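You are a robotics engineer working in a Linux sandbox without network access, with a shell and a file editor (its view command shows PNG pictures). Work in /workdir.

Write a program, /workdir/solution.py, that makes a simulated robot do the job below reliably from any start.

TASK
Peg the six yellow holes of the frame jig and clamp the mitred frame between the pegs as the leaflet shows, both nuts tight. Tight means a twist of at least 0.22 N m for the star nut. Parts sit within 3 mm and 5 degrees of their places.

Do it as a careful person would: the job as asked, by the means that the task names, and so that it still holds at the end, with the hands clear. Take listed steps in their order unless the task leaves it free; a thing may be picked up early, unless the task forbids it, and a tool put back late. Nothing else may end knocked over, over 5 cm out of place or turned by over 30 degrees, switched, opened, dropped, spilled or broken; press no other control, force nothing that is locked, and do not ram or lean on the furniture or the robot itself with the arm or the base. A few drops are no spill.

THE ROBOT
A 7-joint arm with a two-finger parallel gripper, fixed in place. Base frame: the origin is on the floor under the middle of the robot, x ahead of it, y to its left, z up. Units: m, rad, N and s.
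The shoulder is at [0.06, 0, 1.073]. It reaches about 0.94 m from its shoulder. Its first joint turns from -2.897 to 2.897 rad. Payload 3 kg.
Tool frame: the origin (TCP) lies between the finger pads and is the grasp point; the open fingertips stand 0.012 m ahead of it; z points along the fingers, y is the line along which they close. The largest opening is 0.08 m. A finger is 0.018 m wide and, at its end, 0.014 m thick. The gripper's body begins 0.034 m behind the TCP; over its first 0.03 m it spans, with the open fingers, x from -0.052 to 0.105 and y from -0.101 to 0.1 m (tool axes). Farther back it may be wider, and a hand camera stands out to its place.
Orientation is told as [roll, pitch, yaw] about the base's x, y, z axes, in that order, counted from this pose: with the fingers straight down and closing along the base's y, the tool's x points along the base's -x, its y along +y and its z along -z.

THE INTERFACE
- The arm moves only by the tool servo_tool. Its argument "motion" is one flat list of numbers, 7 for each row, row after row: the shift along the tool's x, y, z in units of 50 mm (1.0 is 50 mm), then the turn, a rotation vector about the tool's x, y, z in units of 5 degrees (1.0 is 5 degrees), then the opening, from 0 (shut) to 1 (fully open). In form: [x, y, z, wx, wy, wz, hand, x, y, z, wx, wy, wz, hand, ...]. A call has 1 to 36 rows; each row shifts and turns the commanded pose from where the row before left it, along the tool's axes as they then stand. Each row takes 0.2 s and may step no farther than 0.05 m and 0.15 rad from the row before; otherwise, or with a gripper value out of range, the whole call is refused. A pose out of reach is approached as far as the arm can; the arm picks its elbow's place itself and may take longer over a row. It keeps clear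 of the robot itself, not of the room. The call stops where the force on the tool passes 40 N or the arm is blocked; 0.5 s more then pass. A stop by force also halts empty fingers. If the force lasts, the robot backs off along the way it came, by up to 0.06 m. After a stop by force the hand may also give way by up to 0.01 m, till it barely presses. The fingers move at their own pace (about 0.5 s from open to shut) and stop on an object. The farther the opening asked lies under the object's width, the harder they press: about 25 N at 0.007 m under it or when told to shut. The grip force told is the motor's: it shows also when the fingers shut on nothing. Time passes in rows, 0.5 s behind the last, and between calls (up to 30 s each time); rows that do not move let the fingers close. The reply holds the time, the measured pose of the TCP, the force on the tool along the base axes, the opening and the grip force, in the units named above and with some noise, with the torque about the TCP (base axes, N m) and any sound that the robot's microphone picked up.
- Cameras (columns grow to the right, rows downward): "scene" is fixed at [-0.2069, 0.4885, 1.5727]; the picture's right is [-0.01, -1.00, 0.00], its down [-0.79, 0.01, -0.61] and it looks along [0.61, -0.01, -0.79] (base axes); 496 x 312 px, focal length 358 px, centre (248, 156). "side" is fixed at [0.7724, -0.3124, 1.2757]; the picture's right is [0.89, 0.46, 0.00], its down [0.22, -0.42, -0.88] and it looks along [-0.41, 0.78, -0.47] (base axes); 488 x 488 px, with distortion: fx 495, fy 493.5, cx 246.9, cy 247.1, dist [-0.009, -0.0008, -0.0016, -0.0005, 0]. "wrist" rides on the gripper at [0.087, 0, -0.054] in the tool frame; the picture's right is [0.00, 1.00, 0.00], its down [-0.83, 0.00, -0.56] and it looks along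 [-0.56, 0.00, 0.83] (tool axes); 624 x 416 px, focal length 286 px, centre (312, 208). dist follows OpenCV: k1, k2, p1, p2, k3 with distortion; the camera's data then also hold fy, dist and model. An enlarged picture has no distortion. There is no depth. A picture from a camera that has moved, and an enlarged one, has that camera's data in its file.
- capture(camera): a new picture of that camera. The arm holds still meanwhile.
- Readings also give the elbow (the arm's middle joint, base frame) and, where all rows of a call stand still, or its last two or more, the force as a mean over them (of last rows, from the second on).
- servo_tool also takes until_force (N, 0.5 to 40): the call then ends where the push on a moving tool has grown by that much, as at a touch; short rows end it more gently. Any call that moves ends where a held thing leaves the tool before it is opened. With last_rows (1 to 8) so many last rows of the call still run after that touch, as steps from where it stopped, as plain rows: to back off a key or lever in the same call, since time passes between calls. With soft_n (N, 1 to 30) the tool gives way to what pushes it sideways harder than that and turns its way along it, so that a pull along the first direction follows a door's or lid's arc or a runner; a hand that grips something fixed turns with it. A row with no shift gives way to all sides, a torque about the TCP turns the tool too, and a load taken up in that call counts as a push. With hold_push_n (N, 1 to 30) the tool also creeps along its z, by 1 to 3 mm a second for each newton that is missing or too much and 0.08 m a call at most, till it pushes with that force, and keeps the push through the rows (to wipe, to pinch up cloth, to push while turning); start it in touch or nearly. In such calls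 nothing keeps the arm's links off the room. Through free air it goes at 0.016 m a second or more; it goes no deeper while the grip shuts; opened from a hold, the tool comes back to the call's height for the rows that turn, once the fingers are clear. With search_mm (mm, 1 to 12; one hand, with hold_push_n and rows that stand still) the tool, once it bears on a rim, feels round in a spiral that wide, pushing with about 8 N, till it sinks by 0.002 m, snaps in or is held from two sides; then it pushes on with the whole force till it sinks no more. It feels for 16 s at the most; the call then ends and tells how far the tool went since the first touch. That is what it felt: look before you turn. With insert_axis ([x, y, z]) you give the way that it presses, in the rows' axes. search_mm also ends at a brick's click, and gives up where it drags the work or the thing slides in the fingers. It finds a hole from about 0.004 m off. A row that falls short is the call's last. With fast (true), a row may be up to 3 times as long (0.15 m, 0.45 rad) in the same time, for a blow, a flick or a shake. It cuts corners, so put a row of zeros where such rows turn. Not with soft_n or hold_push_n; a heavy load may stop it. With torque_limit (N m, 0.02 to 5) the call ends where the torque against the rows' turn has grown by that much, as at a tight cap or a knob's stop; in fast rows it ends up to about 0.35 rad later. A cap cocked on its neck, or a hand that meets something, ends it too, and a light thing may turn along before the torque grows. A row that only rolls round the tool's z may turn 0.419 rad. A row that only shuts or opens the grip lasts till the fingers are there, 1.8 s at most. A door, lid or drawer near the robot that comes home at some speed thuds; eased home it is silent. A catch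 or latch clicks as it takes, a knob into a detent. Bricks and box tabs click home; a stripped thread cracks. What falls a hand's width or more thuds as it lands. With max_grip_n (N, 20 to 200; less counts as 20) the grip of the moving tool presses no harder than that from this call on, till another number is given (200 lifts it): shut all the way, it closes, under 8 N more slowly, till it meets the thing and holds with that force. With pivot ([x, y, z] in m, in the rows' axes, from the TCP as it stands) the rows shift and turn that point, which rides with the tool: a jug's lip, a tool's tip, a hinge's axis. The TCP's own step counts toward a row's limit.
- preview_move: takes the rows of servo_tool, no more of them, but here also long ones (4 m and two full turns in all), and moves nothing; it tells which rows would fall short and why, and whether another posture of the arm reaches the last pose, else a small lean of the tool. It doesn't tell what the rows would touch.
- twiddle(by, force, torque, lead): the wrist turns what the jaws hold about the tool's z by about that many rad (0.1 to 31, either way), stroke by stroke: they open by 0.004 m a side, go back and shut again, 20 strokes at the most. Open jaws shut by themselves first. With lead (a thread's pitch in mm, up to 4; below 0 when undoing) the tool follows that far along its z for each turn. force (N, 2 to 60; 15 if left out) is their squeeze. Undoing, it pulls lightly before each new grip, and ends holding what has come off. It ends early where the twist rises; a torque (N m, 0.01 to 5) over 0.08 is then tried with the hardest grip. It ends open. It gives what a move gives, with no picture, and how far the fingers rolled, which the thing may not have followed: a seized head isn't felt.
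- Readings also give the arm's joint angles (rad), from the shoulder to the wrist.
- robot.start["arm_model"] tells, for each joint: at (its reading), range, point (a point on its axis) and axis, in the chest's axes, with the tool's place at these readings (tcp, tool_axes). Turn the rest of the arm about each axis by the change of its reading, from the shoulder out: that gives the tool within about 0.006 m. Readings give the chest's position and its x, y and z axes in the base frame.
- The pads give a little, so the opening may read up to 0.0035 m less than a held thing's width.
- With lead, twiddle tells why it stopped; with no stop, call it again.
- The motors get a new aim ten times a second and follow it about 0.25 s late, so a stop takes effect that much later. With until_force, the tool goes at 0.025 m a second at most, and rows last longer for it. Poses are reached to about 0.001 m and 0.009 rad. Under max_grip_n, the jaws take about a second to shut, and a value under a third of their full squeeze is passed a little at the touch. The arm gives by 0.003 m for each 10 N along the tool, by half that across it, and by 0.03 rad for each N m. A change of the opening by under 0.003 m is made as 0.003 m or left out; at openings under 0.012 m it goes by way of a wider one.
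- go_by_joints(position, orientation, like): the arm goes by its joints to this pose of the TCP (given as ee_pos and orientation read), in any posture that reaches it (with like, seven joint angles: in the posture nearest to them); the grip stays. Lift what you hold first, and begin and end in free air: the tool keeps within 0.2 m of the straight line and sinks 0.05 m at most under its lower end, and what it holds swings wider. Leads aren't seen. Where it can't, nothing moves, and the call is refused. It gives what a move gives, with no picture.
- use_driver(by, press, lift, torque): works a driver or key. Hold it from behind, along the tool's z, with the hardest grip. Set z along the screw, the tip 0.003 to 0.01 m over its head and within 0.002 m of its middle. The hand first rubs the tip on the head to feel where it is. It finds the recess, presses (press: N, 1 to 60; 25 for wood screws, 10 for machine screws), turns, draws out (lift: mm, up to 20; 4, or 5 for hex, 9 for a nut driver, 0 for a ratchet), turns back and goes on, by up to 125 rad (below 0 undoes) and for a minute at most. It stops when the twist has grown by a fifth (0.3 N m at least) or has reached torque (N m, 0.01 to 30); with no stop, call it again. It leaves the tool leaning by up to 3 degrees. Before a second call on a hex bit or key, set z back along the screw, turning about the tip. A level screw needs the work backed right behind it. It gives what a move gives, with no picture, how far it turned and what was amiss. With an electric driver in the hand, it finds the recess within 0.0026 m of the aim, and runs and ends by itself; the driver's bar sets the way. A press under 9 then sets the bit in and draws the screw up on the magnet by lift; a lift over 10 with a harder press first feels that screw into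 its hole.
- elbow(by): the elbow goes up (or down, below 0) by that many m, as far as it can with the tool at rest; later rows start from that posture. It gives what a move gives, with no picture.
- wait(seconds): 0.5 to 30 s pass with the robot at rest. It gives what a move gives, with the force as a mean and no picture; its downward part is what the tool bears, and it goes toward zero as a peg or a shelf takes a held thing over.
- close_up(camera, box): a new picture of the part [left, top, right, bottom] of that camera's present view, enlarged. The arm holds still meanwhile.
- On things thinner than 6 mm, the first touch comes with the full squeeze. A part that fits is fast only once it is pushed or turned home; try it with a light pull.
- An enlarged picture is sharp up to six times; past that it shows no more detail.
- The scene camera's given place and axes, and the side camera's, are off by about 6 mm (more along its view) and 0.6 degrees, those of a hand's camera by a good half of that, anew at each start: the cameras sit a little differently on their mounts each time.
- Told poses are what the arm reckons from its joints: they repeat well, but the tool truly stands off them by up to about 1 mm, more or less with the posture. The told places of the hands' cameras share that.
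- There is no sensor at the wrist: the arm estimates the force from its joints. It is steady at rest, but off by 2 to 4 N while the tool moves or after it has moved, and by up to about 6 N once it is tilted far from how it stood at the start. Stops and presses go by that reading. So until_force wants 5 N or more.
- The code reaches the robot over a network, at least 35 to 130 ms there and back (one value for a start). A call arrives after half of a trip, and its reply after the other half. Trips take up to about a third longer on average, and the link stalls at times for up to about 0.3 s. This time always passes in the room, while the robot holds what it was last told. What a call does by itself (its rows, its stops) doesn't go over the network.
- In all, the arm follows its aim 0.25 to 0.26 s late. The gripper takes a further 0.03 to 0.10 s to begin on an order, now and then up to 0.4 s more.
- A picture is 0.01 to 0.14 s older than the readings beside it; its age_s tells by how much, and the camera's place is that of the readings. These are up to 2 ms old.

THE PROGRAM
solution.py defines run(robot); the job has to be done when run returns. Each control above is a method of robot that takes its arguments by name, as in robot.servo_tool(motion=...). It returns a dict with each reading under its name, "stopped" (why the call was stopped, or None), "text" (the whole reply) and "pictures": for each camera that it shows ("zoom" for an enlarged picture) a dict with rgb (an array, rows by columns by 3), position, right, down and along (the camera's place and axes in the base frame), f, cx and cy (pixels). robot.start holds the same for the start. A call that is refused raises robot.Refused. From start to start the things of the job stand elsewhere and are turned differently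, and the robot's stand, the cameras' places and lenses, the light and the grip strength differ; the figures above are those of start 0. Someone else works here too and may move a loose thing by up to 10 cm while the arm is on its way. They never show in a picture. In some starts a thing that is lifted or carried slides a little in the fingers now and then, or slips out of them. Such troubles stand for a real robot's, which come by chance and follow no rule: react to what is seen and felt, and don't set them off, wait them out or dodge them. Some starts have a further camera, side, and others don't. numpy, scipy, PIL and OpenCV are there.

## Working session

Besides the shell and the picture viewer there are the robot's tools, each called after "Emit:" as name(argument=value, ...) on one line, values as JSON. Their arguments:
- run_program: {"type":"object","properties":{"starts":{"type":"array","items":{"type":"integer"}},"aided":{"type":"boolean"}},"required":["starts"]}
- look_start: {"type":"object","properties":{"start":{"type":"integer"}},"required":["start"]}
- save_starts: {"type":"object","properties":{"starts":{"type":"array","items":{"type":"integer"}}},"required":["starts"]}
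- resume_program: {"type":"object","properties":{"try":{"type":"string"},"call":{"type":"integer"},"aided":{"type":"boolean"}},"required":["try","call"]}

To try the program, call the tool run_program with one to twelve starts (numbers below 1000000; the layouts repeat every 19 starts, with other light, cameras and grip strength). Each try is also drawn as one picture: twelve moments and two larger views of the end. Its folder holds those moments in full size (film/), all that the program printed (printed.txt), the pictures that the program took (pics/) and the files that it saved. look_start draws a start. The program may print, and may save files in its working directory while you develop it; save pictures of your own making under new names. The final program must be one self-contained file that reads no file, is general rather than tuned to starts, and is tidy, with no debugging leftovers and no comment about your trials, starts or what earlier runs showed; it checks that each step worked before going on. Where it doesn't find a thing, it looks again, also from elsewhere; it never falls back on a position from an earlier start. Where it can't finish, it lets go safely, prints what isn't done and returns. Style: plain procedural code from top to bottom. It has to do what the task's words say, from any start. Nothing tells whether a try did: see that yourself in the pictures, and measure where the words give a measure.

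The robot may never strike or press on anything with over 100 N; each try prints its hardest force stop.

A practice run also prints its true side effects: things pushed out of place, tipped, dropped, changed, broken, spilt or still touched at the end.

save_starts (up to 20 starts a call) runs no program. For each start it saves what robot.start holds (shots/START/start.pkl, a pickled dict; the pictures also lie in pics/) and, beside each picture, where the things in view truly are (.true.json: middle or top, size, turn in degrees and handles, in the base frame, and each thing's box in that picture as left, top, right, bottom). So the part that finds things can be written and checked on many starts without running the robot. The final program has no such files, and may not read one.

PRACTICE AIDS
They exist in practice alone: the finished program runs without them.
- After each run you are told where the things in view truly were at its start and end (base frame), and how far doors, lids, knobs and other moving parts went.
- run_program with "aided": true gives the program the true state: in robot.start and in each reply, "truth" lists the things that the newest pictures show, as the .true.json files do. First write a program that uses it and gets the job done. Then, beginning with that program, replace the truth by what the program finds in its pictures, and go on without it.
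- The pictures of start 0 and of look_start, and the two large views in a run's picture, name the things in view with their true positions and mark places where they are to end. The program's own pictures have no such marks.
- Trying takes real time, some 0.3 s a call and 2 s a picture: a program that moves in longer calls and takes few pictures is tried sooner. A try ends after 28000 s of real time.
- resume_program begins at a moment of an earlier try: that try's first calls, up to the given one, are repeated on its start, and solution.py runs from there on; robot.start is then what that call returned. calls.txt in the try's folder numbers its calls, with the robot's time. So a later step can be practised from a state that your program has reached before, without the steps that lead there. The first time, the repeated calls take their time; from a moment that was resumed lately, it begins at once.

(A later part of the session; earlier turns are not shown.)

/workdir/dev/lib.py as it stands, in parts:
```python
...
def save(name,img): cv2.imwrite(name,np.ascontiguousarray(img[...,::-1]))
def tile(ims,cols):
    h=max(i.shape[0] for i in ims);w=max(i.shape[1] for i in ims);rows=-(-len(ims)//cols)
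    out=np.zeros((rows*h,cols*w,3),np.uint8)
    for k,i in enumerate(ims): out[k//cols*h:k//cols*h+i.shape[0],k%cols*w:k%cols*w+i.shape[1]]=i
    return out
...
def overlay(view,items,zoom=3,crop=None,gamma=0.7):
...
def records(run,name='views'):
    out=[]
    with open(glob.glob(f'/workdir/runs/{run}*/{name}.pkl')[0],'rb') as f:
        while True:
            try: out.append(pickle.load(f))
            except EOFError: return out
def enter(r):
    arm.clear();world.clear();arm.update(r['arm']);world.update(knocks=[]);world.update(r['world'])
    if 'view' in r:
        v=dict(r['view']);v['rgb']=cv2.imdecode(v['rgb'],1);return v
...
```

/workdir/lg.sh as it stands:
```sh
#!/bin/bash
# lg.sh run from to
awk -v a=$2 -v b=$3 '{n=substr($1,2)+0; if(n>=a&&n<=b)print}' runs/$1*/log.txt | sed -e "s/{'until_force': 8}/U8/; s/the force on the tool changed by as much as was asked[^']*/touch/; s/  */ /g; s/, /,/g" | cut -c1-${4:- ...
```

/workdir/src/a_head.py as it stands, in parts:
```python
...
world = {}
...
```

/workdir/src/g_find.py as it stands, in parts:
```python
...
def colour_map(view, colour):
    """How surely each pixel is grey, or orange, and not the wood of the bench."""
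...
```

Emit:
run_program(starts=[5,6,7,8,9,10,11,12,13,14], aided=true)

```text
start 5: the program ran to its end; ended at 494 s after 338 calls; force stops 0; side effects: none; picture: runs/020_start5/film.png
truly, at the start (base frame, m): locating peg middle [0.297, 0.488, 0.772], turned -45.0 degrees; locating peg middle [0.331, 0.522, 0.772], turned -45.0 degrees; locating peg middle [0.365, 0.556, 0.772], turned -45.0 degrees; locating peg middle [0.399, 0.59, 0.772], turned -45.0 degrees; locating peg middle [0.433, 0.624, 0.772], turned -45.0 degrees; locating peg middle [0.467, 0.658, 0.772], turned -45.0 degrees; long mitred tube middle [0.46, 0.742, 0.75], turned 45.0 degrees; long mitred tube middle [0.392, 0.749, 0.75], turned 56.0 degrees; short mitred tube middle [0.263, 0.53, 0.75], turned 49.0 degrees; short mitred tube middle [0.226, 0.582, 0.75], turned 34.0 degrees; clamp bridge middle [0.504, 0.253, 0.748], turned 50.0 degrees; clamp bridge middle [0.79, 0.399, 0.748], turned -52.0 degrees; star nut middle [0.672, 0.318, 0.751], turned -42.0 degrees; star nut middle [0.764, 0.264, 0.751], turned 29.0 degrees; pointed upright middle [0.73, 0.15, 0.752], turned -45.0 degrees; left fixture clamp lever middle [0.818, 0.024, 0.892], turned to 98.0 degrees (shut 0.0, open 98.0)
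truly, at the end (base frame, m): locating peg middle [0.622, 0.467, 0.788], turned -46.0 degrees; locating peg middle [0.516, 0.361, 0.788], turned -45.0 degrees; locating peg middle [0.446, 0.431, 0.788], turned -42.0 degrees; locating peg middle [0.587, 0.361, 0.788], turned -45.0 degrees; locating peg middle [0.552, 0.538, 0.788], turned -45.0 degrees; locating peg middle [0.481, 0.538, 0.788], turned -44.0 degrees; long mitred tube middle [0.504, 0.407, 0.79], turned -47.0 degrees; long mitred tube middle [0.569, 0.488, 0.79], turned 136.0 degrees; short mitred tube middle [0.263, 0.53, 0.75], turned 49.0 degrees; short mitred tube middle [0.622, 0.245, 0.75], turned 88.0 degrees; clamp bridge middle [0.504, 0.253, 0.748], turned 50.0 degrees; clamp bridge middle [0.79, 0.399, 0.748], turned -52.0 degrees; star nut middle [0.672, 0.318, 0.751], turned -42.0 degrees; star nut middle [0.764, 0.264, 0.751], turned 29.0 degrees; pointed upright middle [0.73, 0.15, 0.752], turned -45.0 degrees; pointed upright middle [0.773, 0.108, 0.752], turned -45.0 degrees
truly, parts that move: left fixture clamp lever turns from 0 (shut) to 98 (open) degrees: 98 at the start, 98 to 98 on the way, 98 at the end
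Trying again: the peg slipped out of the fingers.
Trying again: the short tube sits badly in the fingers.
Trying again: the short tube sits badly in the fingers.
Trying again: the short tube would not go into its place.
Trying again: the short tube sits badly in the fingers.
Trying again: the short tube sits badly in the fingers.
Not done: the short tube slipped out of the fingers.

start 6: the program ran to its end; ended at 757 s after 280 calls; force stops 1, the hardest at 40 N; side effects: none; picture: runs/020_start6/film.png
truly, at the start (base frame, m): locating peg middle [0.191, 0.453, 0.772], turned -45.0 degrees; locating peg middle [0.225, 0.486, 0.772], turned -45.0 degrees; locating peg middle [0.259, 0.52, 0.772], turned -45.0 degrees; locating peg middle [0.293, 0.554, 0.772], turned -45.0 degrees; locating peg middle [0.327, 0.588, 0.772], turned -45.0 degrees; locating peg middle [0.361, 0.622, 0.772], turned -45.0 degrees; long mitred tube middle [0.304, 0.651, 0.75], turned 43.0 degrees; long mitred tube middle [0.277, 0.708, 0.75], turned 42.0 degrees; short mitred tube middle [0.28, 0.333, 0.75], turned -39.0 degrees; short mitred tube middle [0.127, 0.562, 0.75], turned 59.0 degrees; clamp bridge middle [0.734, 0.281, 0.748], turned -123.0 degrees; clamp bridge middle [0.382, 0.242, 0.748], turned 79.0 degrees; star nut middle [0.586, 0.286, 0.751], turned -36.0 degrees; star nut middle [0.632, 0.213, 0.751], turned -32.0 degrees; pointed upright middle [0.624, 0.115, 0.752], turned -45.0 degrees; left fixture clamp lever middle [0.712, -0.011, 0.892], turned to 98.0 degrees (shut 0.0, open 98.0)
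truly, at the end (base frame, m): locating peg middle [0.481, 0.325, 0.788], turned -45.0 degrees; locating peg middle [0.375, 0.502, 0.788], turned -45.0 degrees; locating peg middle [0.516, 0.431, 0.788], turned -45.0 degrees; locating peg middle [0.446, 0.502, 0.788], turned -45.0 degrees; locating peg middle [0.41, 0.325, 0.788], turned -45.0 degrees; locating peg middle [0.339, 0.396, 0.788], turned -48.0 degrees; long mitred tube middle [0.391, 0.377, 0.79], turned -45.0 degrees; long mitred tube middle [0.465, 0.451, 0.79], turned 135.0 degrees; short mitred tube middle [0.373, 0.469, 0.79], turned -135.0 degrees; short mitred tube middle [0.482, 0.358, 0.79], turned 45.0 degrees; clamp bridge middle [0.4, 0.442, 0.808], turned -45.0 degrees; clamp bridge middle [0.457, 0.386, 0.808], turned 135.0 degrees; star nut middle [0.4, 0.442, 0.827], turned -87.0 degrees; star nut middle [0.456, 0.385, 0.827], turned -33.0 degrees; leaflet middle [0.67, 0.553, 0.873], turned -46.0 degrees; pointed upright middle [0.624, 0.115, 0.752], turned -45.0 degrees
truly, parts that move: left fixture clamp lever turns from 0 (shut) to 98 (open) degrees: 98 at the start, 98 to 98 on the way, 98 at the end; left fixture clamp plunger slides from -1 (shut) to 14 (open) mm: 12.1 at the start, 12.1 to 12.1 on the way, 12.1 at the end
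Trying again: the peg slipped out of the fingers.
Trying again: the long tube slipped out of the fingers.
Trying again: the short tube is not where it was.
The frame is clamped in the jig and both nuts are tight.

start 7: the program ran to its end; ended at 294 s after 203 calls; force stops 0; side effects: none; picture: runs/020_start7/film.png
truly, at the start (base frame, m): locating peg middle [0.226, 0.417, 0.772], turned -45.0 degrees; locating peg middle [0.26, 0.451, 0.772], turned -45.0 degrees; locating peg middle [0.294, 0.485, 0.772], turned -45.0 degrees; locating peg middle [0.328, 0.519, 0.772], turned -45.0 degrees; locating peg middle [0.362, 0.553, 0.772], turned -45.0 degrees; locating peg middle [0.396, 0.587, 0.772], turned -45.0 degrees; long mitred tube middle [0.415, 0.695, 0.75], turned 121.0 degrees; long mitred tube middle [0.54, 0.529, 0.75], turned -81.0 degrees; short mitred tube middle [0.189, 0.474, 0.75], turned 54.0 degrees; short mitred tube middle [0.295, 0.305, 0.75], turned -51.0 degrees; clamp bridge middle [0.557, 0.17, 0.748], turned 12.0 degrees; clamp bridge middle [0.407, 0.203, 0.748], turned -8.0 degrees; star nut middle [0.682, 0.312, 0.751], turned -73.0 degrees; star nut middle [0.734, 0.254, 0.751], turned -59.0 degrees; grill rod middle [0.124, 0.583, 0.76], turned 45.0 degrees; grill rod middle [0.095, 0.612, 0.76], turned 45.0 degrees
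truly, at the end (base frame, m): locating peg middle [0.41, 0.467, 0.788], turned -45.0 degrees; locating peg middle [0.552, 0.396, 0.788], turned -45.0 degrees; locating peg middle [0.481, 0.467, 0.788], turned -45.0 degrees; locating peg middle [0.375, 0.361, 0.788], turned -45.0 degrees; locating peg middle [0.445, 0.29, 0.788], turned -45.0 degrees; locating peg middle [0.516, 0.29, 0.788], turned -45.0 degrees; long mitred tube middle [0.5, 0.416, 0.79], turned 135.0 degrees; long mitred tube middle [0.426, 0.341, 0.79], turned -45.0 degrees; short mitred tube middle [0.696, 0.42, 0.75], turned -168.0 degrees; short mitred tube middle [0.295, 0.305, 0.75], turned -51.0 degrees; clamp bridge middle [0.557, 0.17, 0.748], turned 12.0 degrees; clamp bridge middle [0.407, 0.203, 0.748], turned -8.0 degrees; star nut middle [0.682, 0.312, 0.751], turned -73.0 degrees; star nut middle [0.734, 0.254, 0.751], turned -59.0 degrees; leaflet middle [0.728, 0.618, 0.873], turned -43.0 degrees; pointed upright middle [0.659, 0.08, 0.752], turned -45.0 degrees
truly, parts that move: left fixture clamp lever turns from 0 (shut) to 98 (open) degrees: 98 at the start, 98 to 98 on the way, 98 at the end; left fixture clamp plunger slides from -1 (shut) to 14 (open) mm: 12.1 at the start, 12.1 to 12.1 on the way, 12.1 at the end
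Trying again: the short tube would not go into its place.
Trying again: something is in the way where the short tube was to be put down.
Trying again: something is in the way where the short tube was to be put down.
Trying again: something is in the way where the short tube was to be put down.
Trying again: something is in the way where the short tube was to be put down.
Trying again: something is in the way where the short tube was to be put down.
Not done: something is in the way where the short tube was to be put down.

start 8: the program ran to its end; ended at 675 s after 251 calls; force stops 0; side effects: none; picture: runs/020_start8/film.png
truly, at the start (base frame, m): locating peg middle [0.226, 0.417, 0.772], turned -45.0 degrees; locating peg middle [0.26, 0.451, 0.772], turned -45.0 degrees; locating peg middle [0.294, 0.485, 0.772], turned -45.0 degrees; locating peg middle [0.328, 0.519, 0.772], turned -45.0 degrees; locating peg middle [0.362, 0.553, 0.772], turned -45.0 degrees; locating peg middle [0.396, 0.587, 0.772], turned -45.0 degrees; long mitred tube middle [0.317, 0.603, 0.75], turned 49.0 degrees; long mitred tube middle [0.282, 0.655, 0.75], turned 32.0 degrees; short mitred tube middle [0.172, 0.477, 0.75], turned 51.0 degrees; short mitred tube middle [0.157, 0.542, 0.75], turned -135.0 degrees; clamp bridge middle [0.584, 0.086, 0.748], turned -60.0 degrees; clamp bridge middle [0.548, 0.189, 0.748], turned 5.0 degrees; star nut middle [0.639, 0.267, 0.751], turned -23.0 degrees; star nut middle [0.73, 0.227, 0.751], turned -46.0 degrees; grill rod middle [0.124, 0.583, 0.76], turned 45.0 degrees; grill rod middle [0.095, 0.612, 0.76], turned 45.0 degrees
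truly, at the end (base frame, m): locating peg middle [0.445, 0.29, 0.788], turned -44.0 degrees; locating peg middle [0.375, 0.36, 0.788], turned -56.0 degrees; locating peg middle [0.41, 0.467, 0.788], turned -39.0 degrees; locating peg middle [0.481, 0.467, 0.788], turned -45.0 degrees; locating peg middle [0.552, 0.396, 0.788], turned -46.0 degrees; locating peg middle [0.516, 0.29, 0.788], turned -44.0 degrees; long mitred tube middle [0.5, 0.416, 0.79], turned 135.0 degrees; long mitred tube middle [0.426, 0.341, 0.79], turned -45.0 degrees; short mitred tube middle [0.518, 0.324, 0.79], turned 45.0 degrees; short mitred tube middle [0.408, 0.434, 0.79], turned -135.0 degrees; clamp bridge middle [0.491, 0.35, 0.808], turned -45.0 degrees; clamp bridge middle [0.435, 0.407, 0.808], turned -45.0 degrees; star nut middle [0.435, 0.407, 0.827], turned -89.0 degrees; star nut middle [0.491, 0.35, 0.827], turned -84.0 degrees; leaflet middle [0.606, 0.641, 0.873], turned -51.0 degrees; grill rod middle [0.124, 0.583, 0.76], turned 45.0 degrees
truly, parts that move: left fixture clamp lever turns from 0 (shut) to 98 (open) degrees: 98 at the start, 98 to 98 on the way, 98 at the end
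Trying again: the peg slipped out of the fingers.
Trying again: the long tube slipped out of the fingers.
The frame is clamped in the jig and both nuts are tight.

start 9: the program ran to its end; ended at 717 s after 250 calls; force stops 0; side effects: none; picture: runs/020_start9/film.png
truly, at the start (base frame, m): locating peg middle [0.455, 0.235, 0.772], turned -90.0 degrees; locating peg middle [0.503, 0.235, 0.772], turned -90.0 degrees; locating peg middle [0.551, 0.235, 0.772], turned -90.0 degrees; locating peg middle [0.599, 0.235, 0.772], turned -90.0 degrees; locating peg middle [0.647, 0.235, 0.772], turned -90.0 degrees; locating peg middle [0.695, 0.235, 0.772], turned -90.0 degrees; long mitred tube middle [0.715, 0.295, 0.75], turned -168.0 degrees; long mitred tube middle [0.647, 0.369, 0.75], turned 2.0 degrees; short mitred tube middle [0.487, 0.307, 0.75], turned -13.0 degrees; short mitred tube middle [0.456, 0.106, 0.75], turned -115.0 degrees; clamp bridge middle [0.433, -0.055, 0.748], turned -20.0 degrees; clamp bridge middle [0.546, -0.183, 0.748], turned -168.0 degrees; star nut middle [0.69, -0.116, 0.751], turned 112.0 degrees; star nut middle [0.66, -0.191, 0.751], turned -111.0 degrees; grill rod middle [0.5, 0.425, 0.76], turned 0.0 degrees; grill rod middle [0.5, 0.465, 0.76], turned 0.0 degrees
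truly, at the end (base frame, m): locating peg middle [0.67, -0.01, 0.788], turned -90.0 degrees; locating peg middle [0.67, 0.09, 0.788], turned -90.0 degrees; locating peg middle [0.62, 0.14, 0.788], turned -90.0 degrees; locating peg middle [0.52, -0.01, 0.788], turned -90.0 degrees; locating peg middle [0.57, -0.06, 0.788], turned -89.0 degrees; locating peg middle [0.52, 0.09, 0.788], turned -89.0 degrees; long mitred tube middle [0.542, 0.04, 0.79], turned -90.0 degrees; long mitred tube middle [0.647, 0.041, 0.79], turned 90.0 degrees; short mitred tube middle [0.595, -0.037, 0.79], turned 0.0 degrees; short mitred tube middle [0.595, 0.118, 0.79], turned 180.0 degrees; clamp bridge middle [0.595, 0.08, 0.808], turned -90.0 degrees; clamp bridge middle [0.595, 0.001, 0.808], turned -90.0 degrees; star nut middle [0.595, 0.08, 0.827], turned 49.0 degrees; star nut middle [0.595, 0.0, 0.827], turned -135.0 degrees; leaflet middle [0.893, -0.057, 0.873], turned -103.0 degrees; grill rod middle [0.5, 0.425, 0.76], turned 0.0 degrees
truly, parts that move: left fixture clamp lever turns from 0 (shut) to 98 (open) degrees: 98 at the start, 98 to 98 on the way, 98 at the end
Trying again: the nut is not where it was.
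The frame is clamped in the jig and both nuts are tight.

start 10: the program ran to its end; ended at 702 s after 245 calls; force stops 0; side effects: none; picture: runs/020_start10/film.png
truly, at the start (base frame, m): locating peg middle [0.156, 0.559, 0.772], turned -45.0 degrees; locating peg middle [0.19, 0.593, 0.772], turned -45.0 degrees; locating peg middle [0.223, 0.626, 0.772], turned -45.0 degrees; locating peg middle [0.257, 0.66, 0.772], turned -45.0 degrees; locating peg middle [0.291, 0.694, 0.772], turned -45.0 degrees; locating peg middle [0.325, 0.728, 0.772], turned -45.0 degrees; long mitred tube middle [0.328, 0.825, 0.75], turned 49.0 degrees; long mitred tube middle [0.201, 0.805, 0.75], turned 54.0 degrees; short mitred tube middle [0.147, 0.641, 0.75], turned 51.0 degrees; short mitred tube middle [0.068, 0.664, 0.75], turned 29.0 degrees; clamp bridge middle [0.517, 0.302, 0.748], turned 20.0 degrees; clamp bridge middle [0.582, 0.494, 0.748], turned -140.0 degrees; star nut middle [0.562, 0.429, 0.751], turned -82.0 degrees; star nut middle [0.571, 0.348, 0.751], turned -40.0 degrees; grill rod middle [0.053, 0.725, 0.76], turned 45.0 degrees; grill rod middle [0.025, 0.753, 0.76], turned 45.0 degrees
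truly, at the end (base frame, m): locating peg middle [0.339, 0.608, 0.788], turned -45.0 degrees; locating peg middle [0.446, 0.431, 0.788], turned -45.0 degrees; locating peg middle [0.481, 0.538, 0.788], turned -45.0 degrees; locating peg middle [0.41, 0.608, 0.788], turned -45.0 degrees; locating peg middle [0.375, 0.431, 0.788], turned -46.0 degrees; locating peg middle [0.304, 0.502, 0.788], turned -45.0 degrees; long mitred tube middle [0.356, 0.482, 0.79], turned -45.0 degrees; long mitred tube middle [0.429, 0.557, 0.79], turned 135.0 degrees; short mitred tube middle [0.337, 0.574, 0.79], turned -135.0 degrees; short mitred tube middle [0.447, 0.465, 0.79], turned 45.0 degrees; clamp bridge middle [0.421, 0.492, 0.808], turned -45.0 degrees; clamp bridge middle [0.364, 0.548, 0.808], turned -45.0 degrees; star nut middle [0.421, 0.491, 0.827], turned -150.0 degrees; star nut middle [0.364, 0.548, 0.827], turned -93.0 degrees; leaflet middle [0.62, 0.714, 0.873], turned -60.0 degrees; pointed upright middle [0.589, 0.221, 0.752], turned -45.0 degrees
truly, parts that move: left fixture clamp lever turns from 0 (shut) to 98 (open) degrees: 98 at the start, 98 to 98 on the way, 98 at the end
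The frame is clamped in the jig and both nuts are tight.

start 11: the program ran to its end; ended at 712 s after 257 calls; force stops 0; side effects: none; picture: runs/020_start11/film.png
truly, at the start (base frame, m): locating peg middle [0.226, 0.488, 0.772], turned -45.0 degrees; locating peg middle [0.26, 0.522, 0.772], turned -45.0 degrees; locating peg middle [0.294, 0.556, 0.772], turned -45.0 degrees; locating peg middle [0.328, 0.59, 0.772], turned -45.0 degrees; locating peg middle [0.362, 0.624, 0.772], turned -45.0 degrees; locating peg middle [0.396, 0.658, 0.772], turned -45.0 degrees; long mitred tube middle [0.552, 0.577, 0.75], turned -52.0 degrees; long mitred tube middle [0.345, 0.749, 0.75], turned 69.0 degrees; short mitred tube middle [0.269, 0.384, 0.75], turned 152.0 degrees; short mitred tube middle [0.144, 0.56, 0.75], turned 178.0 degrees; clamp bridge middle [0.744, 0.363, 0.748], turned -179.0 degrees; clamp bridge middle [0.418, 0.295, 0.748], turned -128.0 degrees; star nut middle [0.672, 0.454, 0.751], turned -37.0 degrees; star nut middle [0.606, 0.345, 0.751], turned -29.0 degrees; grill rod middle [0.124, 0.654, 0.76], turned 45.0 degrees; grill rod middle [0.095, 0.682, 0.76], turned 45.0 degrees
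truly, at the end (base frame, m): locating peg middle [0.375, 0.431, 0.788], turned -45.0 degrees; locating peg middle [0.445, 0.36, 0.788], turned -45.0 degrees; locating peg middle [0.41, 0.538, 0.788], turned -45.0 degrees; locating peg middle [0.516, 0.361, 0.788], turned -45.0 degrees; locating peg middle [0.481, 0.538, 0.788], turned -44.0 degrees; locating peg middle [0.552, 0.467, 0.788], turned -45.0 degrees; long mitred tube middle [0.426, 0.412, 0.79], turned -45.0 degrees; long mitred tube middle [0.5, 0.486, 0.79], turned 135.0 degrees; short mitred tube middle [0.409, 0.505, 0.79], turned -135.0 degrees; short mitred tube middle [0.519, 0.395, 0.79], turned 45.0 degrees; clamp bridge middle [0.434, 0.477, 0.808], turned 135.0 degrees; clamp bridge middle [0.492, 0.421, 0.808], turned -45.0 degrees; star nut middle [0.435, 0.477, 0.827], turned -86.0 degrees; star nut middle [0.491, 0.421, 0.827], turned -95.0 degrees; pointed upright middle [0.659, 0.15, 0.752], turned -45.0 degrees; leaflet middle [0.657, 0.751, 0.873], turned -42.0 degrees
truly, parts that move: left fixture clamp lever turns from 0 (shut) to 98 (open) degrees: 98 at the start, 98 to 98 on the way, 98 at the end
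Trying again: the peg slipped out of the fingers.
The frame is clamped in the jig and both nuts are tight.

start 12: the program ran to its end; ended at 458 s after 273 calls; force stops 0; side effects: none; picture: runs/020_start12/film.png
truly, at the start (base frame, m): locating peg middle [0.191, 0.523, 0.772], turned -45.0 degrees; locating peg middle [0.225, 0.557, 0.772], turned -45.0 degrees; locating peg middle [0.259, 0.591, 0.772], turned -45.0 degrees; locating peg middle [0.293, 0.625, 0.772], turned -45.0 degrees; locating peg middle [0.327, 0.659, 0.772], turned -45.0 degrees; locating peg middle [0.361, 0.693, 0.772], turned -45.0 degrees; long mitred tube middle [0.273, 0.775, 0.75], turned -103.0 degrees; long mitred tube middle [0.428, 0.704, 0.75], turned -52.0 degrees; short mitred tube middle [0.136, 0.616, 0.75], turned 46.0 degrees; short mitred tube middle [0.095, 0.645, 0.75], turned 43.0 degrees; clamp bridge middle [0.563, 0.287, 0.748], turned 37.0 degrees; clamp bridge middle [0.349, 0.297, 0.748], turned -154.0 degrees; star nut middle [0.625, 0.445, 0.751], turned -50.0 degrees; star nut middle [0.629, 0.348, 0.751], turned 152.0 degrees; grill rod middle [0.088, 0.689, 0.76], turned 45.0 degrees; grill rod middle [0.06, 0.718, 0.76], turned 45.0 degrees
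truly, at the end (base frame, m): locating peg middle [0.339, 0.467, 0.788], turned -45.0 degrees; locating peg middle [0.375, 0.573, 0.788], turned -45.0 degrees; locating peg middle [0.481, 0.396, 0.788], turned -45.0 degrees; locating peg middle [0.446, 0.573, 0.788], turned -45.0 degrees; locating peg middle [0.41, 0.396, 0.788], turned -45.0 degrees; locating peg middle [0.516, 0.502, 0.788], turned -45.0 degrees; long mitred tube middle [0.273, 0.775, 0.75], turned -103.0 degrees; long mitred tube middle [0.428, 0.704, 0.75], turned -52.0 degrees; short mitred tube middle [0.136, 0.616, 0.75], turned 46.0 degrees; short mitred tube middle [0.095, 0.645, 0.75], turned 43.0 degrees; clamp bridge middle [0.563, 0.287, 0.748], turned 37.0 degrees; clamp bridge middle [0.349, 0.297, 0.748], turned -154.0 degrees; star nut middle [0.625, 0.445, 0.751], turned -50.0 degrees; star nut middle [0.629, 0.348, 0.751], turned 152.0 degrees; leaflet middle [0.709, 0.691, 0.873], turned -41.0 degrees; charcoal plate middle [0.152, 0.866, 0.754], turned -45.0 degrees
truly, parts that move: left fixture clamp lever turns from 0 (shut) to 98 (open) degrees: 98 at the start, 98 to 98 on the way, 98 at the end; left fixture clamp plunger slides from -1 (shut) to 14 (open) mm: 12.1 at the start, 12.1 to 12.1 on the way, 12.1 at the end
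Trying again: the long tube is not where it was.
Trying again: the long tube is not where it was.
Trying again: the long tube is not where it was.
Trying again: the long tube is not where it was.
Trying again: the long tube is not where it was.
Trying again: the long tube is not where it was.
Not done: the long tube is not where it was.

start 13: the program ran to its end; ended at 695 s after 221 calls; force stops 0; side effects: none; picture: runs/020_start13/film.png
truly, at the start (base frame, m): locating peg middle [0.191, 0.453, 0.772], turned -45.0 degrees; locating peg middle [0.225, 0.486, 0.772], turned -45.0 degrees; locating peg middle [0.259, 0.52, 0.772], turned -45.0 degrees; locating peg middle [0.293, 0.554, 0.772], turned -45.0 degrees; locating peg middle [0.327, 0.588, 0.772], turned -45.0 degrees; locating peg middle [0.361, 0.622, 0.772], turned -45.0 degrees; long mitred tube middle [0.344, 0.697, 0.75], turned 42.0 degrees; long mitred tube middle [0.294, 0.748, 0.75], turned 42.0 degrees; short mitred tube middle [0.185, 0.577, 0.75], turned 64.0 degrees; short mitred tube middle [0.095, 0.572, 0.75], turned 42.0 degrees; clamp bridge middle [0.561, 0.205, 0.748], turned -147.0 degrees; clamp bridge middle [0.676, 0.386, 0.748], turned -152.0 degrees; star nut middle [0.598, 0.305, 0.751], turned -72.0 degrees; star nut middle [0.643, 0.231, 0.751], turned -39.0 degrees; grill rod middle [0.088, 0.619, 0.76], turned 45.0 degrees; grill rod middle [0.06, 0.647, 0.76], turned 45.0 degrees
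truly, at the end (base frame, m): locating peg middle [0.41, 0.325, 0.788], turned -45.0 degrees; locating peg middle [0.339, 0.396, 0.788], turned -45.0 degrees; locating peg middle [0.375, 0.502, 0.788], turned -46.0 degrees; locating peg middle [0.446, 0.502, 0.788], turned -44.0 degrees; locating peg middle [0.516, 0.432, 0.788], turned -45.0 degrees; locating peg middle [0.481, 0.325, 0.788], turned -45.0 degrees; long mitred tube middle [0.391, 0.376, 0.79], turned -45.0 degrees; long mitred tube middle [0.465, 0.451, 0.79], turned 135.0 degrees; short mitred tube middle [0.482, 0.359, 0.79], turned 45.0 degrees; short mitred tube middle [0.374, 0.47, 0.79], turned -135.0 degrees; clamp bridge middle [0.456, 0.385, 0.808], turned -45.0 degrees; clamp bridge middle [0.399, 0.442, 0.808], turned 135.0 degrees; star nut middle [0.456, 0.385, 0.827], turned -97.0 degrees; star nut middle [0.4, 0.442, 0.827], turned -88.0 degrees; pointed upright middle [0.624, 0.115, 0.752], turned -45.0 degrees; leaflet middle [0.606, 0.744, 0.873], turned -44.0 degrees
truly, parts that move: left fixture clamp lever turns from 0 (shut) to 98 (open) degrees: 98 at the start, 98 to 98 on the way, 98 at the end
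Trying again: a nut did not come tight.
Trying again: a nut did not come tight.
The frame is clamped in the jig and both nuts are tight.

start 14: the program ran to its end; ended at 318 s after 191 calls; force stops 0; side effects: none; picture: runs/020_start14/film.png
truly, at the start (base frame, m): locating peg middle [0.405, 0.085, 0.772], turned -90.0 degrees; locating peg middle [0.453, 0.085, 0.772], turned -90.0 degrees; locating peg middle [0.501, 0.085, 0.772], turned -90.0 degrees; locating peg middle [0.549, 0.085, 0.772], turned -90.0 degrees; locating peg middle [0.597, 0.085, 0.772], turned -90.0 degrees; locating peg middle [0.645, 0.085, 0.772], turned -90.0 degrees; long mitred tube middle [0.636, 0.132, 0.75], turned 0.0 degrees; long mitred tube middle [0.597, 0.183, 0.75], turned -4.0 degrees; short mitred tube middle [0.403, -0.003, 0.75], turned -126.0 degrees; short mitred tube middle [0.445, 0.178, 0.75], turned -88.0 degrees; clamp bridge middle [0.454, -0.338, 0.748], turned -10.0 degrees; clamp bridge middle [0.685, -0.288, 0.748], turned 18.0 degrees; star nut middle [0.513, -0.302, 0.751], turned -81.0 degrees; star nut middle [0.603, -0.35, 0.751], turned -112.0 degrees; grill rod middle [0.45, 0.275, 0.76], turned 0.0 degrees; grill rod middle [0.45, 0.315, 0.76], turned 0.0 degrees
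truly, at the end (base frame, m): locating peg middle [0.52, -0.21, 0.788], turned -90.0 degrees; locating peg middle [0.47, -0.16, 0.788], turned -90.0 degrees; locating peg middle [0.62, -0.06, 0.788], turned -90.0 degrees; locating peg middle [0.47, -0.06, 0.788], turned -90.0 degrees; locating peg middle [0.57, -0.01, 0.788], turned -90.0 degrees; locating peg middle [0.62, -0.16, 0.788], turned -90.0 degrees; long mitred tube middle [0.597, -0.11, 0.79], turned 90.0 degrees; long mitred tube middle [0.493, -0.109, 0.79], turned -90.0 degrees; short mitred tube middle [0.403, -0.003, 0.75], turned -126.0 degrees; short mitred tube middle [0.445, 0.178, 0.75], turned -88.0 degrees; clamp bridge middle [0.454, -0.338, 0.748], turned -10.0 degrees; clamp bridge middle [0.685, -0.288, 0.748], turned 18.0 degrees; star nut middle [0.513, -0.302, 0.751], turned -81.0 degrees; star nut middle [0.603, -0.35, 0.751], turned -112.0 degrees; grill rod middle [0.45, 0.275, 0.76], turned 0.0 degrees; grill rod middle [0.45, 0.315, 0.76], turned 0.0 degrees
truly, parts that move: left fixture clamp lever turns from 0 (shut) to 98 (open) degrees: 98 at the start, 98 to 98 on the way, 98 at the end
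Trying again: the short tube is not where it was.
Trying again: the short tube is not where it was.
Trying again: the short tube is not where it was.
Trying again: the short tube is not where it was.
Trying again: the short tube is not where it was.
Trying again: the short tube is not where it was.
Not done: the short tube is not where it was.
```

```bash
cd /workdir; for s in 12 14; do echo == $s; grep -v "     " runs/020_start$s/log.txt | grep -v "peg\|HOLD" | head -24 | cut -c1-200; done; echo == 13; grep -A12 "PICK nut" runs/020_start13/log.txt | grep -i "twid\|TROUB" | cut -c1-400; grep "twidd" runs/020_start13/log.txt | cut -c1-500
```

```text
== 12
[32 t48] CONFIRM short tube True (-0.2 0.2 -0.1 0 0 0.1) 0.96 [0.91 1.  ]
[32 t48] CONFIRM short tube True (0 0.3 -0.1 0 0 -0.1) 0.94 [0.88 1.  ]
[32 t48] FOUND long tube (-155.2 154.6 -30.1 0 0 -6.8) 1.0 true [ 1.3 -0.  -0.5] tilt 0
[32 t48] REVIEW missing ['long tube'] 3.0s
[46 t70] CONFIRM short tube True (0.1 0.4 -0.1 0 0 0) 0.92 [0.84 1.  ]
[46 t70] CONFIRM short tube True (-0.1 0.4 -0.1 0 0 0) 0.94 [0.89 1.  ]
[46 t70] FOUND long tube (-315.4 95.1 -30.1 0 0 -58.3) 1.0 true [ 1.6 -0.2 -0.6] tilt 0
[46 t70] REVIEW missing [] 2.3s
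[46 t70] SURVEY (427.2 485 780.6 0 0 -45) mount (0.5 1.1 2.9 0.3 0.3 -0.2) missing [] 14.0s
[126 t180] NEXT long tube real 252
[126 t180] PICK long tube (-155.8 154.8 -30.9 0 0 -6.6) grip (0 0 7 10.8 0 179.7) 0.03600000000000002
[128 t183] CONFIRM long tube False (0 0 0 0 0 0) 0.0 [-0.14  1.  ]
[128 t183] TROUBLE the long tube is not where it was
[128 t183] LOOK AGAIN
[134 t192] CONFIRM short tube True (0.2 -0.7 -0.1 0 0 0.1) 0.78 [0.58 1.  ]
[134 t192] CONFIRM short tube False (0 0 0 0 0 0) 0.0 [-0.39  1.  ]
[134 t192] CONFIRM nut True (-1 0.7 0 0 0 1.4) 0.8 [1. 1.]
[134 t192] FOUND long tube (-155.2 155.4 -30.6 0 0 -6.6) 1.0 true [ 0.7 -0.6 -0.1] tilt 0
[134 t192] REVIEW missing ['long tube', 'short tube'] 5.9s
[150 t219] FOUND short tube (-349.3 -122 -30.1 0 0 87.9) 1.0 true [ 1.1 -0.6 -0.5] tilt 0
[150 t219] FOUND long tube (-315.5 96.3 -30.3 0 0 -58.1) 1.0 true [ 0.8 -1.2 -0.3] tilt 0
[150 t219] REVIEW missing [] 7.0s
[150 t219] NEXT long tube real 311
[150 t219] PICK long tube (-155.4 155.1 -30.9 0 0 -6.6) grip (0 0 7 10.8 0 179.7) 0.03600000000000002
== 14
[16 t22] SURVEY (545 -110.1 780.1 0 0 -90.1) mount (-1.4 -3 5.6 -0.1 0 0) missing [] 7.1s
[96 t138] NEXT long tube real 178
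[96 t138] PICK long tube (-293.3 52.4 -30.3 0 0 86.6) grip (-4 0 7 0 -6.9 0) 0.036000000000000004
[98 t141] CONFIRM long tube True (0.9 0.5 -0.4 0 0 -0.2) 0.86 [0.88 1.  ]
[111 t159] CHECK long tube 0 True (-0.5 -0.7 -0.5 0 0 -0.3) 0.57 true [-0.6  1.4 -0.1] tilt 0
[111 t159] NEXT long tube real 214
[111 t159] STROKE long tube (-242.5 90.8 -30.4 0 0 90) (-242.5 90.8 -8.4 180 0 0) (-272.5 90.8 -8.4 180 0 0)
[113 t167] CONFIRM long tube True (-0.2 0.6 -0.1 0 0 0) 0.72 [0.84 1.  ]
[119 t177] LOOK AGAIN
[125 t186] CONFIRM short tube True (0.4 -0.9 0 0 0 -1.5) 0.78 [0.99 1.  ]
[125 t186] FOUND long tube (-272.3 92.2 -30.7 0 0 89.8) 1.0 true [-0.6 -0.   0.6] tilt 0
[125 t186] REVIEW missing [] 3.3s
[125 t186] NEXT long tube real 250
[125 t186] PICK long tube (-272.3 92.2 -30.7 0 0 89.8) grip (0 0 7 0 0 0) 0.036000000000000004
[127 t192] CONFIRM long tube True (0.6 -0.3 0 0 0 -0.4) 0.94 [0.95 1.  ]
[140 t210] CHECK long tube 1 True (0.2 -0.5 0 0 0 0) 0.79 true [-0.2  0.  -0.2] tilt 0
[140 t210] NEXT short tube real 280
[140 t210] PICK short tube (-288.3 -98.9 -30.6 0 0 1.9) grip (20 0 9 10.8 0 179.7) 0.03600000000000001
[142 t213] CONFIRM short tube False (0 0 0 0 0 0) 0.0 [0.09 0.92]
[142 t213] TROUBLE the short tube is not where it was
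[142 t213] LOOK AGAIN
[148 t223] FOUND short tube (-288.2 -99.4 -30.4 0 0 1.8) 1.0 true [-1.1 -0.2  0.2] tilt 0
[148 t223] REVIEW missing [] 3.0s
[148 t223] NEXT short tube real 299
== 13
[197 t301]     twidd 0 {'by': 31, 'lead': 1.25, 'torque': 0.4} [0.4001, 0.4418, 0.8387] [0.0, -0.007, -1.508] F [2.5, 0.1, -0.8] T [0.14, 0.17, 0.04] o 0.0513 {'fingers rolled': 17.977, 'strokes': 7} 
[198 t364]     twidd 0 {'by': 31, 'lead': 1.25, 'torque': 0.4} [0.4, 0.4414, 0.8362] [-0.012, 0.001, -1.522] F [1.0, -0.5, -1.3] T [0.08, 0.13, 0.16] o 0.0513 {'fingers rolled': 15.708, 'strokes': 6} 
[217 t507]     twidd 0 {'by': 31, 'lead': 1.25, 'torque': 0.4} [0.4567, 0.3852, 0.8376] [-0.003, -0.003, -1.672] F [1.7, -1.4, -1.7] T [0.22, 0.19, 0.06] o 0.0513 {'fingers rolled': 18.151, 'strokes': 7} 
[218 t572]     twidd 0 {'by': 31, 'lead': 1.25, 'torque': 0.4} [0.4566, 0.3855, 0.836] [-0.002, 0.0, -1.686] F [1.8, -0.1, -1.6] T [0.11, 0.25, 0.06] o 0.0513 {'fingers rolled': 15.708, 'strokes': 6} 
[197 t301]     twidd 0 {'by': 31, 'lead': 1.25, 'torque': 0.4} [0.4001, 0.4418, 0.8387] [0.0, -0.007, -1.508] F [2.5, 0.1, -0.8] T [0.14, 0.17, 0.04] o 0.0513 {'fingers rolled': 17.977, 'strokes': 7} 
[198 t364]     twidd 0 {'by': 31, 'lead': 1.25, 'torque': 0.4} [0.4, 0.4414, 0.8362] [-0.012, 0.001, -1.522] F [1.0, -0.5, -1.3] T [0.08, 0.13, 0.16] o 0.0513 {'fingers rolled': 15.708, 'strokes': 6} 
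[199 t426]     twidd 0 {'by': 31, 'lead': 1.25, 'torque': 0.4} [0.4002, 0.4419, 0.8383] [0.0, 0.0, 1.342] F [1.3, -1.0, -1.7] T [0.21, 0.09, 0.09] o 0.051 {'stopped': 'the twist at the wrist rose to the torque asked for', 'fingers rolled': 7.592, 'strokes': 6} 
[217 t507]     twidd 0 {'by': 31, 'lead': 1.25, 'torque': 0.4} [0.4567, 0.3852, 0.8376] [-0.003, -0.003, -1.672] F [1.7, -1.4, -1.7] T [0.22, 0.19, 0.06] o 0.0513 {'fingers rolled': 18.151, 'strokes': 7} 
[218 t572]     twidd 0 {'by': 31, 'lead': 1.25, 'torque': 0.4} [0.4566, 0.3855, 0.836] [-0.002, 0.0, -1.686] F [1.8, -0.1, -1.6] T [0.11, 0.25, 0.06] o 0.0513 {'fingers rolled': 15.708, 'strokes': 6} 
[219 t634]     twidd 0 {'by': 31, 'lead': 1.25, 'torque': 0.4} [0.457, 0.3855, 0.8376] [0.0, 0.01, 0.672] F [1.8, -0.7, -1.8] T [0.15, 0.28, 0.02] o 0.0513 {'stopped': 'the twist at the wrist rose to the torque asked for', 'fingers rolled': 8.046, 'strokes': 6} 
```

```bash
cd /workdir; grep -h "twidd" runs/020_start{6,8,9,10,11}/log.txt | grep stopped | cut -c1-30,66-95,170-300;  ./lg.sh 020_start13 192 197 | cut -c1-200; cat > dev/w1.py <<'E'
exec(open('/workdir/dev/lib.py').read())
ims=[]
for run,n in (('020_start12',128),('020_start14',142),('020_start9',None)):
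    RR=records(run)
    if n is None: continue
    r=[r for r in RR if r['n']==n][0];v=enter(r)
    ims.append(overlay(v,[(p['kind'],p['frame']) for p in world['parts'] if p['frame'] is not None and 'tube' in p['kind']],1,gamma=1))
    ims.append((np.dstack([colour_map(v,'grey')]*3)*255).astype(np.uint8))
    print(world['wood'])
save('/workdir/v.png',tile(ims,2))
E
python dev/w1.py
```

```text
[260 t534]     twidd 0 {'by': .3998, 0.4418, 0.8341] [0.0, 0 'the twist at the wrist rose to the torque asked for', 'stops so far': '1, the hardest at 40 N', 'fingers rolled': 2.356, 'strokes
[277 t709]     twidd 0 {'by': .4557, 0.3856, 0.8332] [0.002,d': 'the twist at the wrist rose to the torque asked for', 'stops so far': '1, the hardest at 40 N', 'fingers rolled': 5.445, 'stro
[233 t445]     twidd 0 {'by': .4923, 0.3504, 0.8332] [0.005,ed': 'the twist at the wrist rose to the torque asked for', 'fingers rolled': 4.084, 'strokes': 4} 
[248 t625]     twidd 0 {'by': .4351, 0.4055, 0.8327] [0.012,ped': 'the twist at the wrist rose to the torque asked for', 'fingers rolled': 5.253, 'strokes': 5} 
[232 t487]     twidd 0 {'by': .5949, -0.0003, 0.8343] [0.0, ed': 'the twist at the wrist rose to the torque asked for', 'fingers rolled': 5.428, 'strokes': 5} 
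[247 t678]     twidd 0 {'by': .5947, 0.0797, 0.8312] [-0.002': 'the twist at the wrist rose to the torque asked for', 'fingers rolled': 3.84, 'strokes': 4} 
[227 t475]     twidd 0 {'by': .3645, 0.5477, 0.8325] [0.002,: 'the twist at the wrist rose to the torque asked for', 'fingers rolled': 6.353, 'strokes': 5} 
[242 t664]     twidd 0 {'by': .4208, 0.4914, 0.8332] [0.007,: 'the twist at the wrist rose to the torque asked for', 'fingers rolled': 3.648, 'strokes': 4} 
[239 t486]     twidd 0 {'by': .4351, 0.4772, 0.834] [-0.004,pped': 'the twist at the wrist rose to the torque asked for', 'fingers rolled': 4.363, 'strokes': 4} 
[254 t666]     twidd 0 {'by': .4914, 0.4212, 0.8328] [-0.002ed': 'the twist at the wrist rose to the torque asked for', 'fingers rolled': 3.648, 'strokes': 5} 
[192 t292] servo 3 [0.6431,0.2309,0.8059] [0.002,0.004,0.907] F [1.2,-0.8,-2.1] T [0.22,0.11,0.08] o 0.0332 
[193 t294] servo 11 [0.3993,0.4423,0.8819] [0.0,-0.002,0.791] F [2.5,-0.3,-1.9] T [0.17,0.14,0.04] o 0.0332 
[194 t297] HOLD nut (0.1 0.3 -0.8 -0.4 0.2 0) fits 51 0.73 0.75 jig (0.4 -0.5 -0.4 0 0.1 0) part (-41 0.5 96.2 -0.3 -0.1 30.4) true [-0.3 -0.6 0.6] tilt 0
[195 t297] servo 1 [0.3991,0.4408,0.8679] [-0.001,-0.003,0.782] F [2.6,-0.4,-1.8] T [-0.01,0.37,0.26] o 0.0332 
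[196 t298] servo 8 U8 [0.3998,0.4415,0.8398] [0.0,-0.002,0.782] F [4.0,-0.1,-1.1] T [0.12,0.33,0.22] o 0.0332 {'stopped': "stopped in row 8: touch's line,as far along as the tool got"} 
[197 t301] twidd 0 {'by': 31,'lead': 1.25,'torque': 0.4} [0.4001,0.4418,0.8387] [0.0,-0.007,-1.508] F [2.5,0.1,-0.8] T [0.14,0.17,0.04] o 0.0513 {'fingers rolled': 17.977,'strokes': 7} 
[0.2457901  0.14190242 3.9600124 ]
[0.526905   0.06717975 4.407971  ]
```

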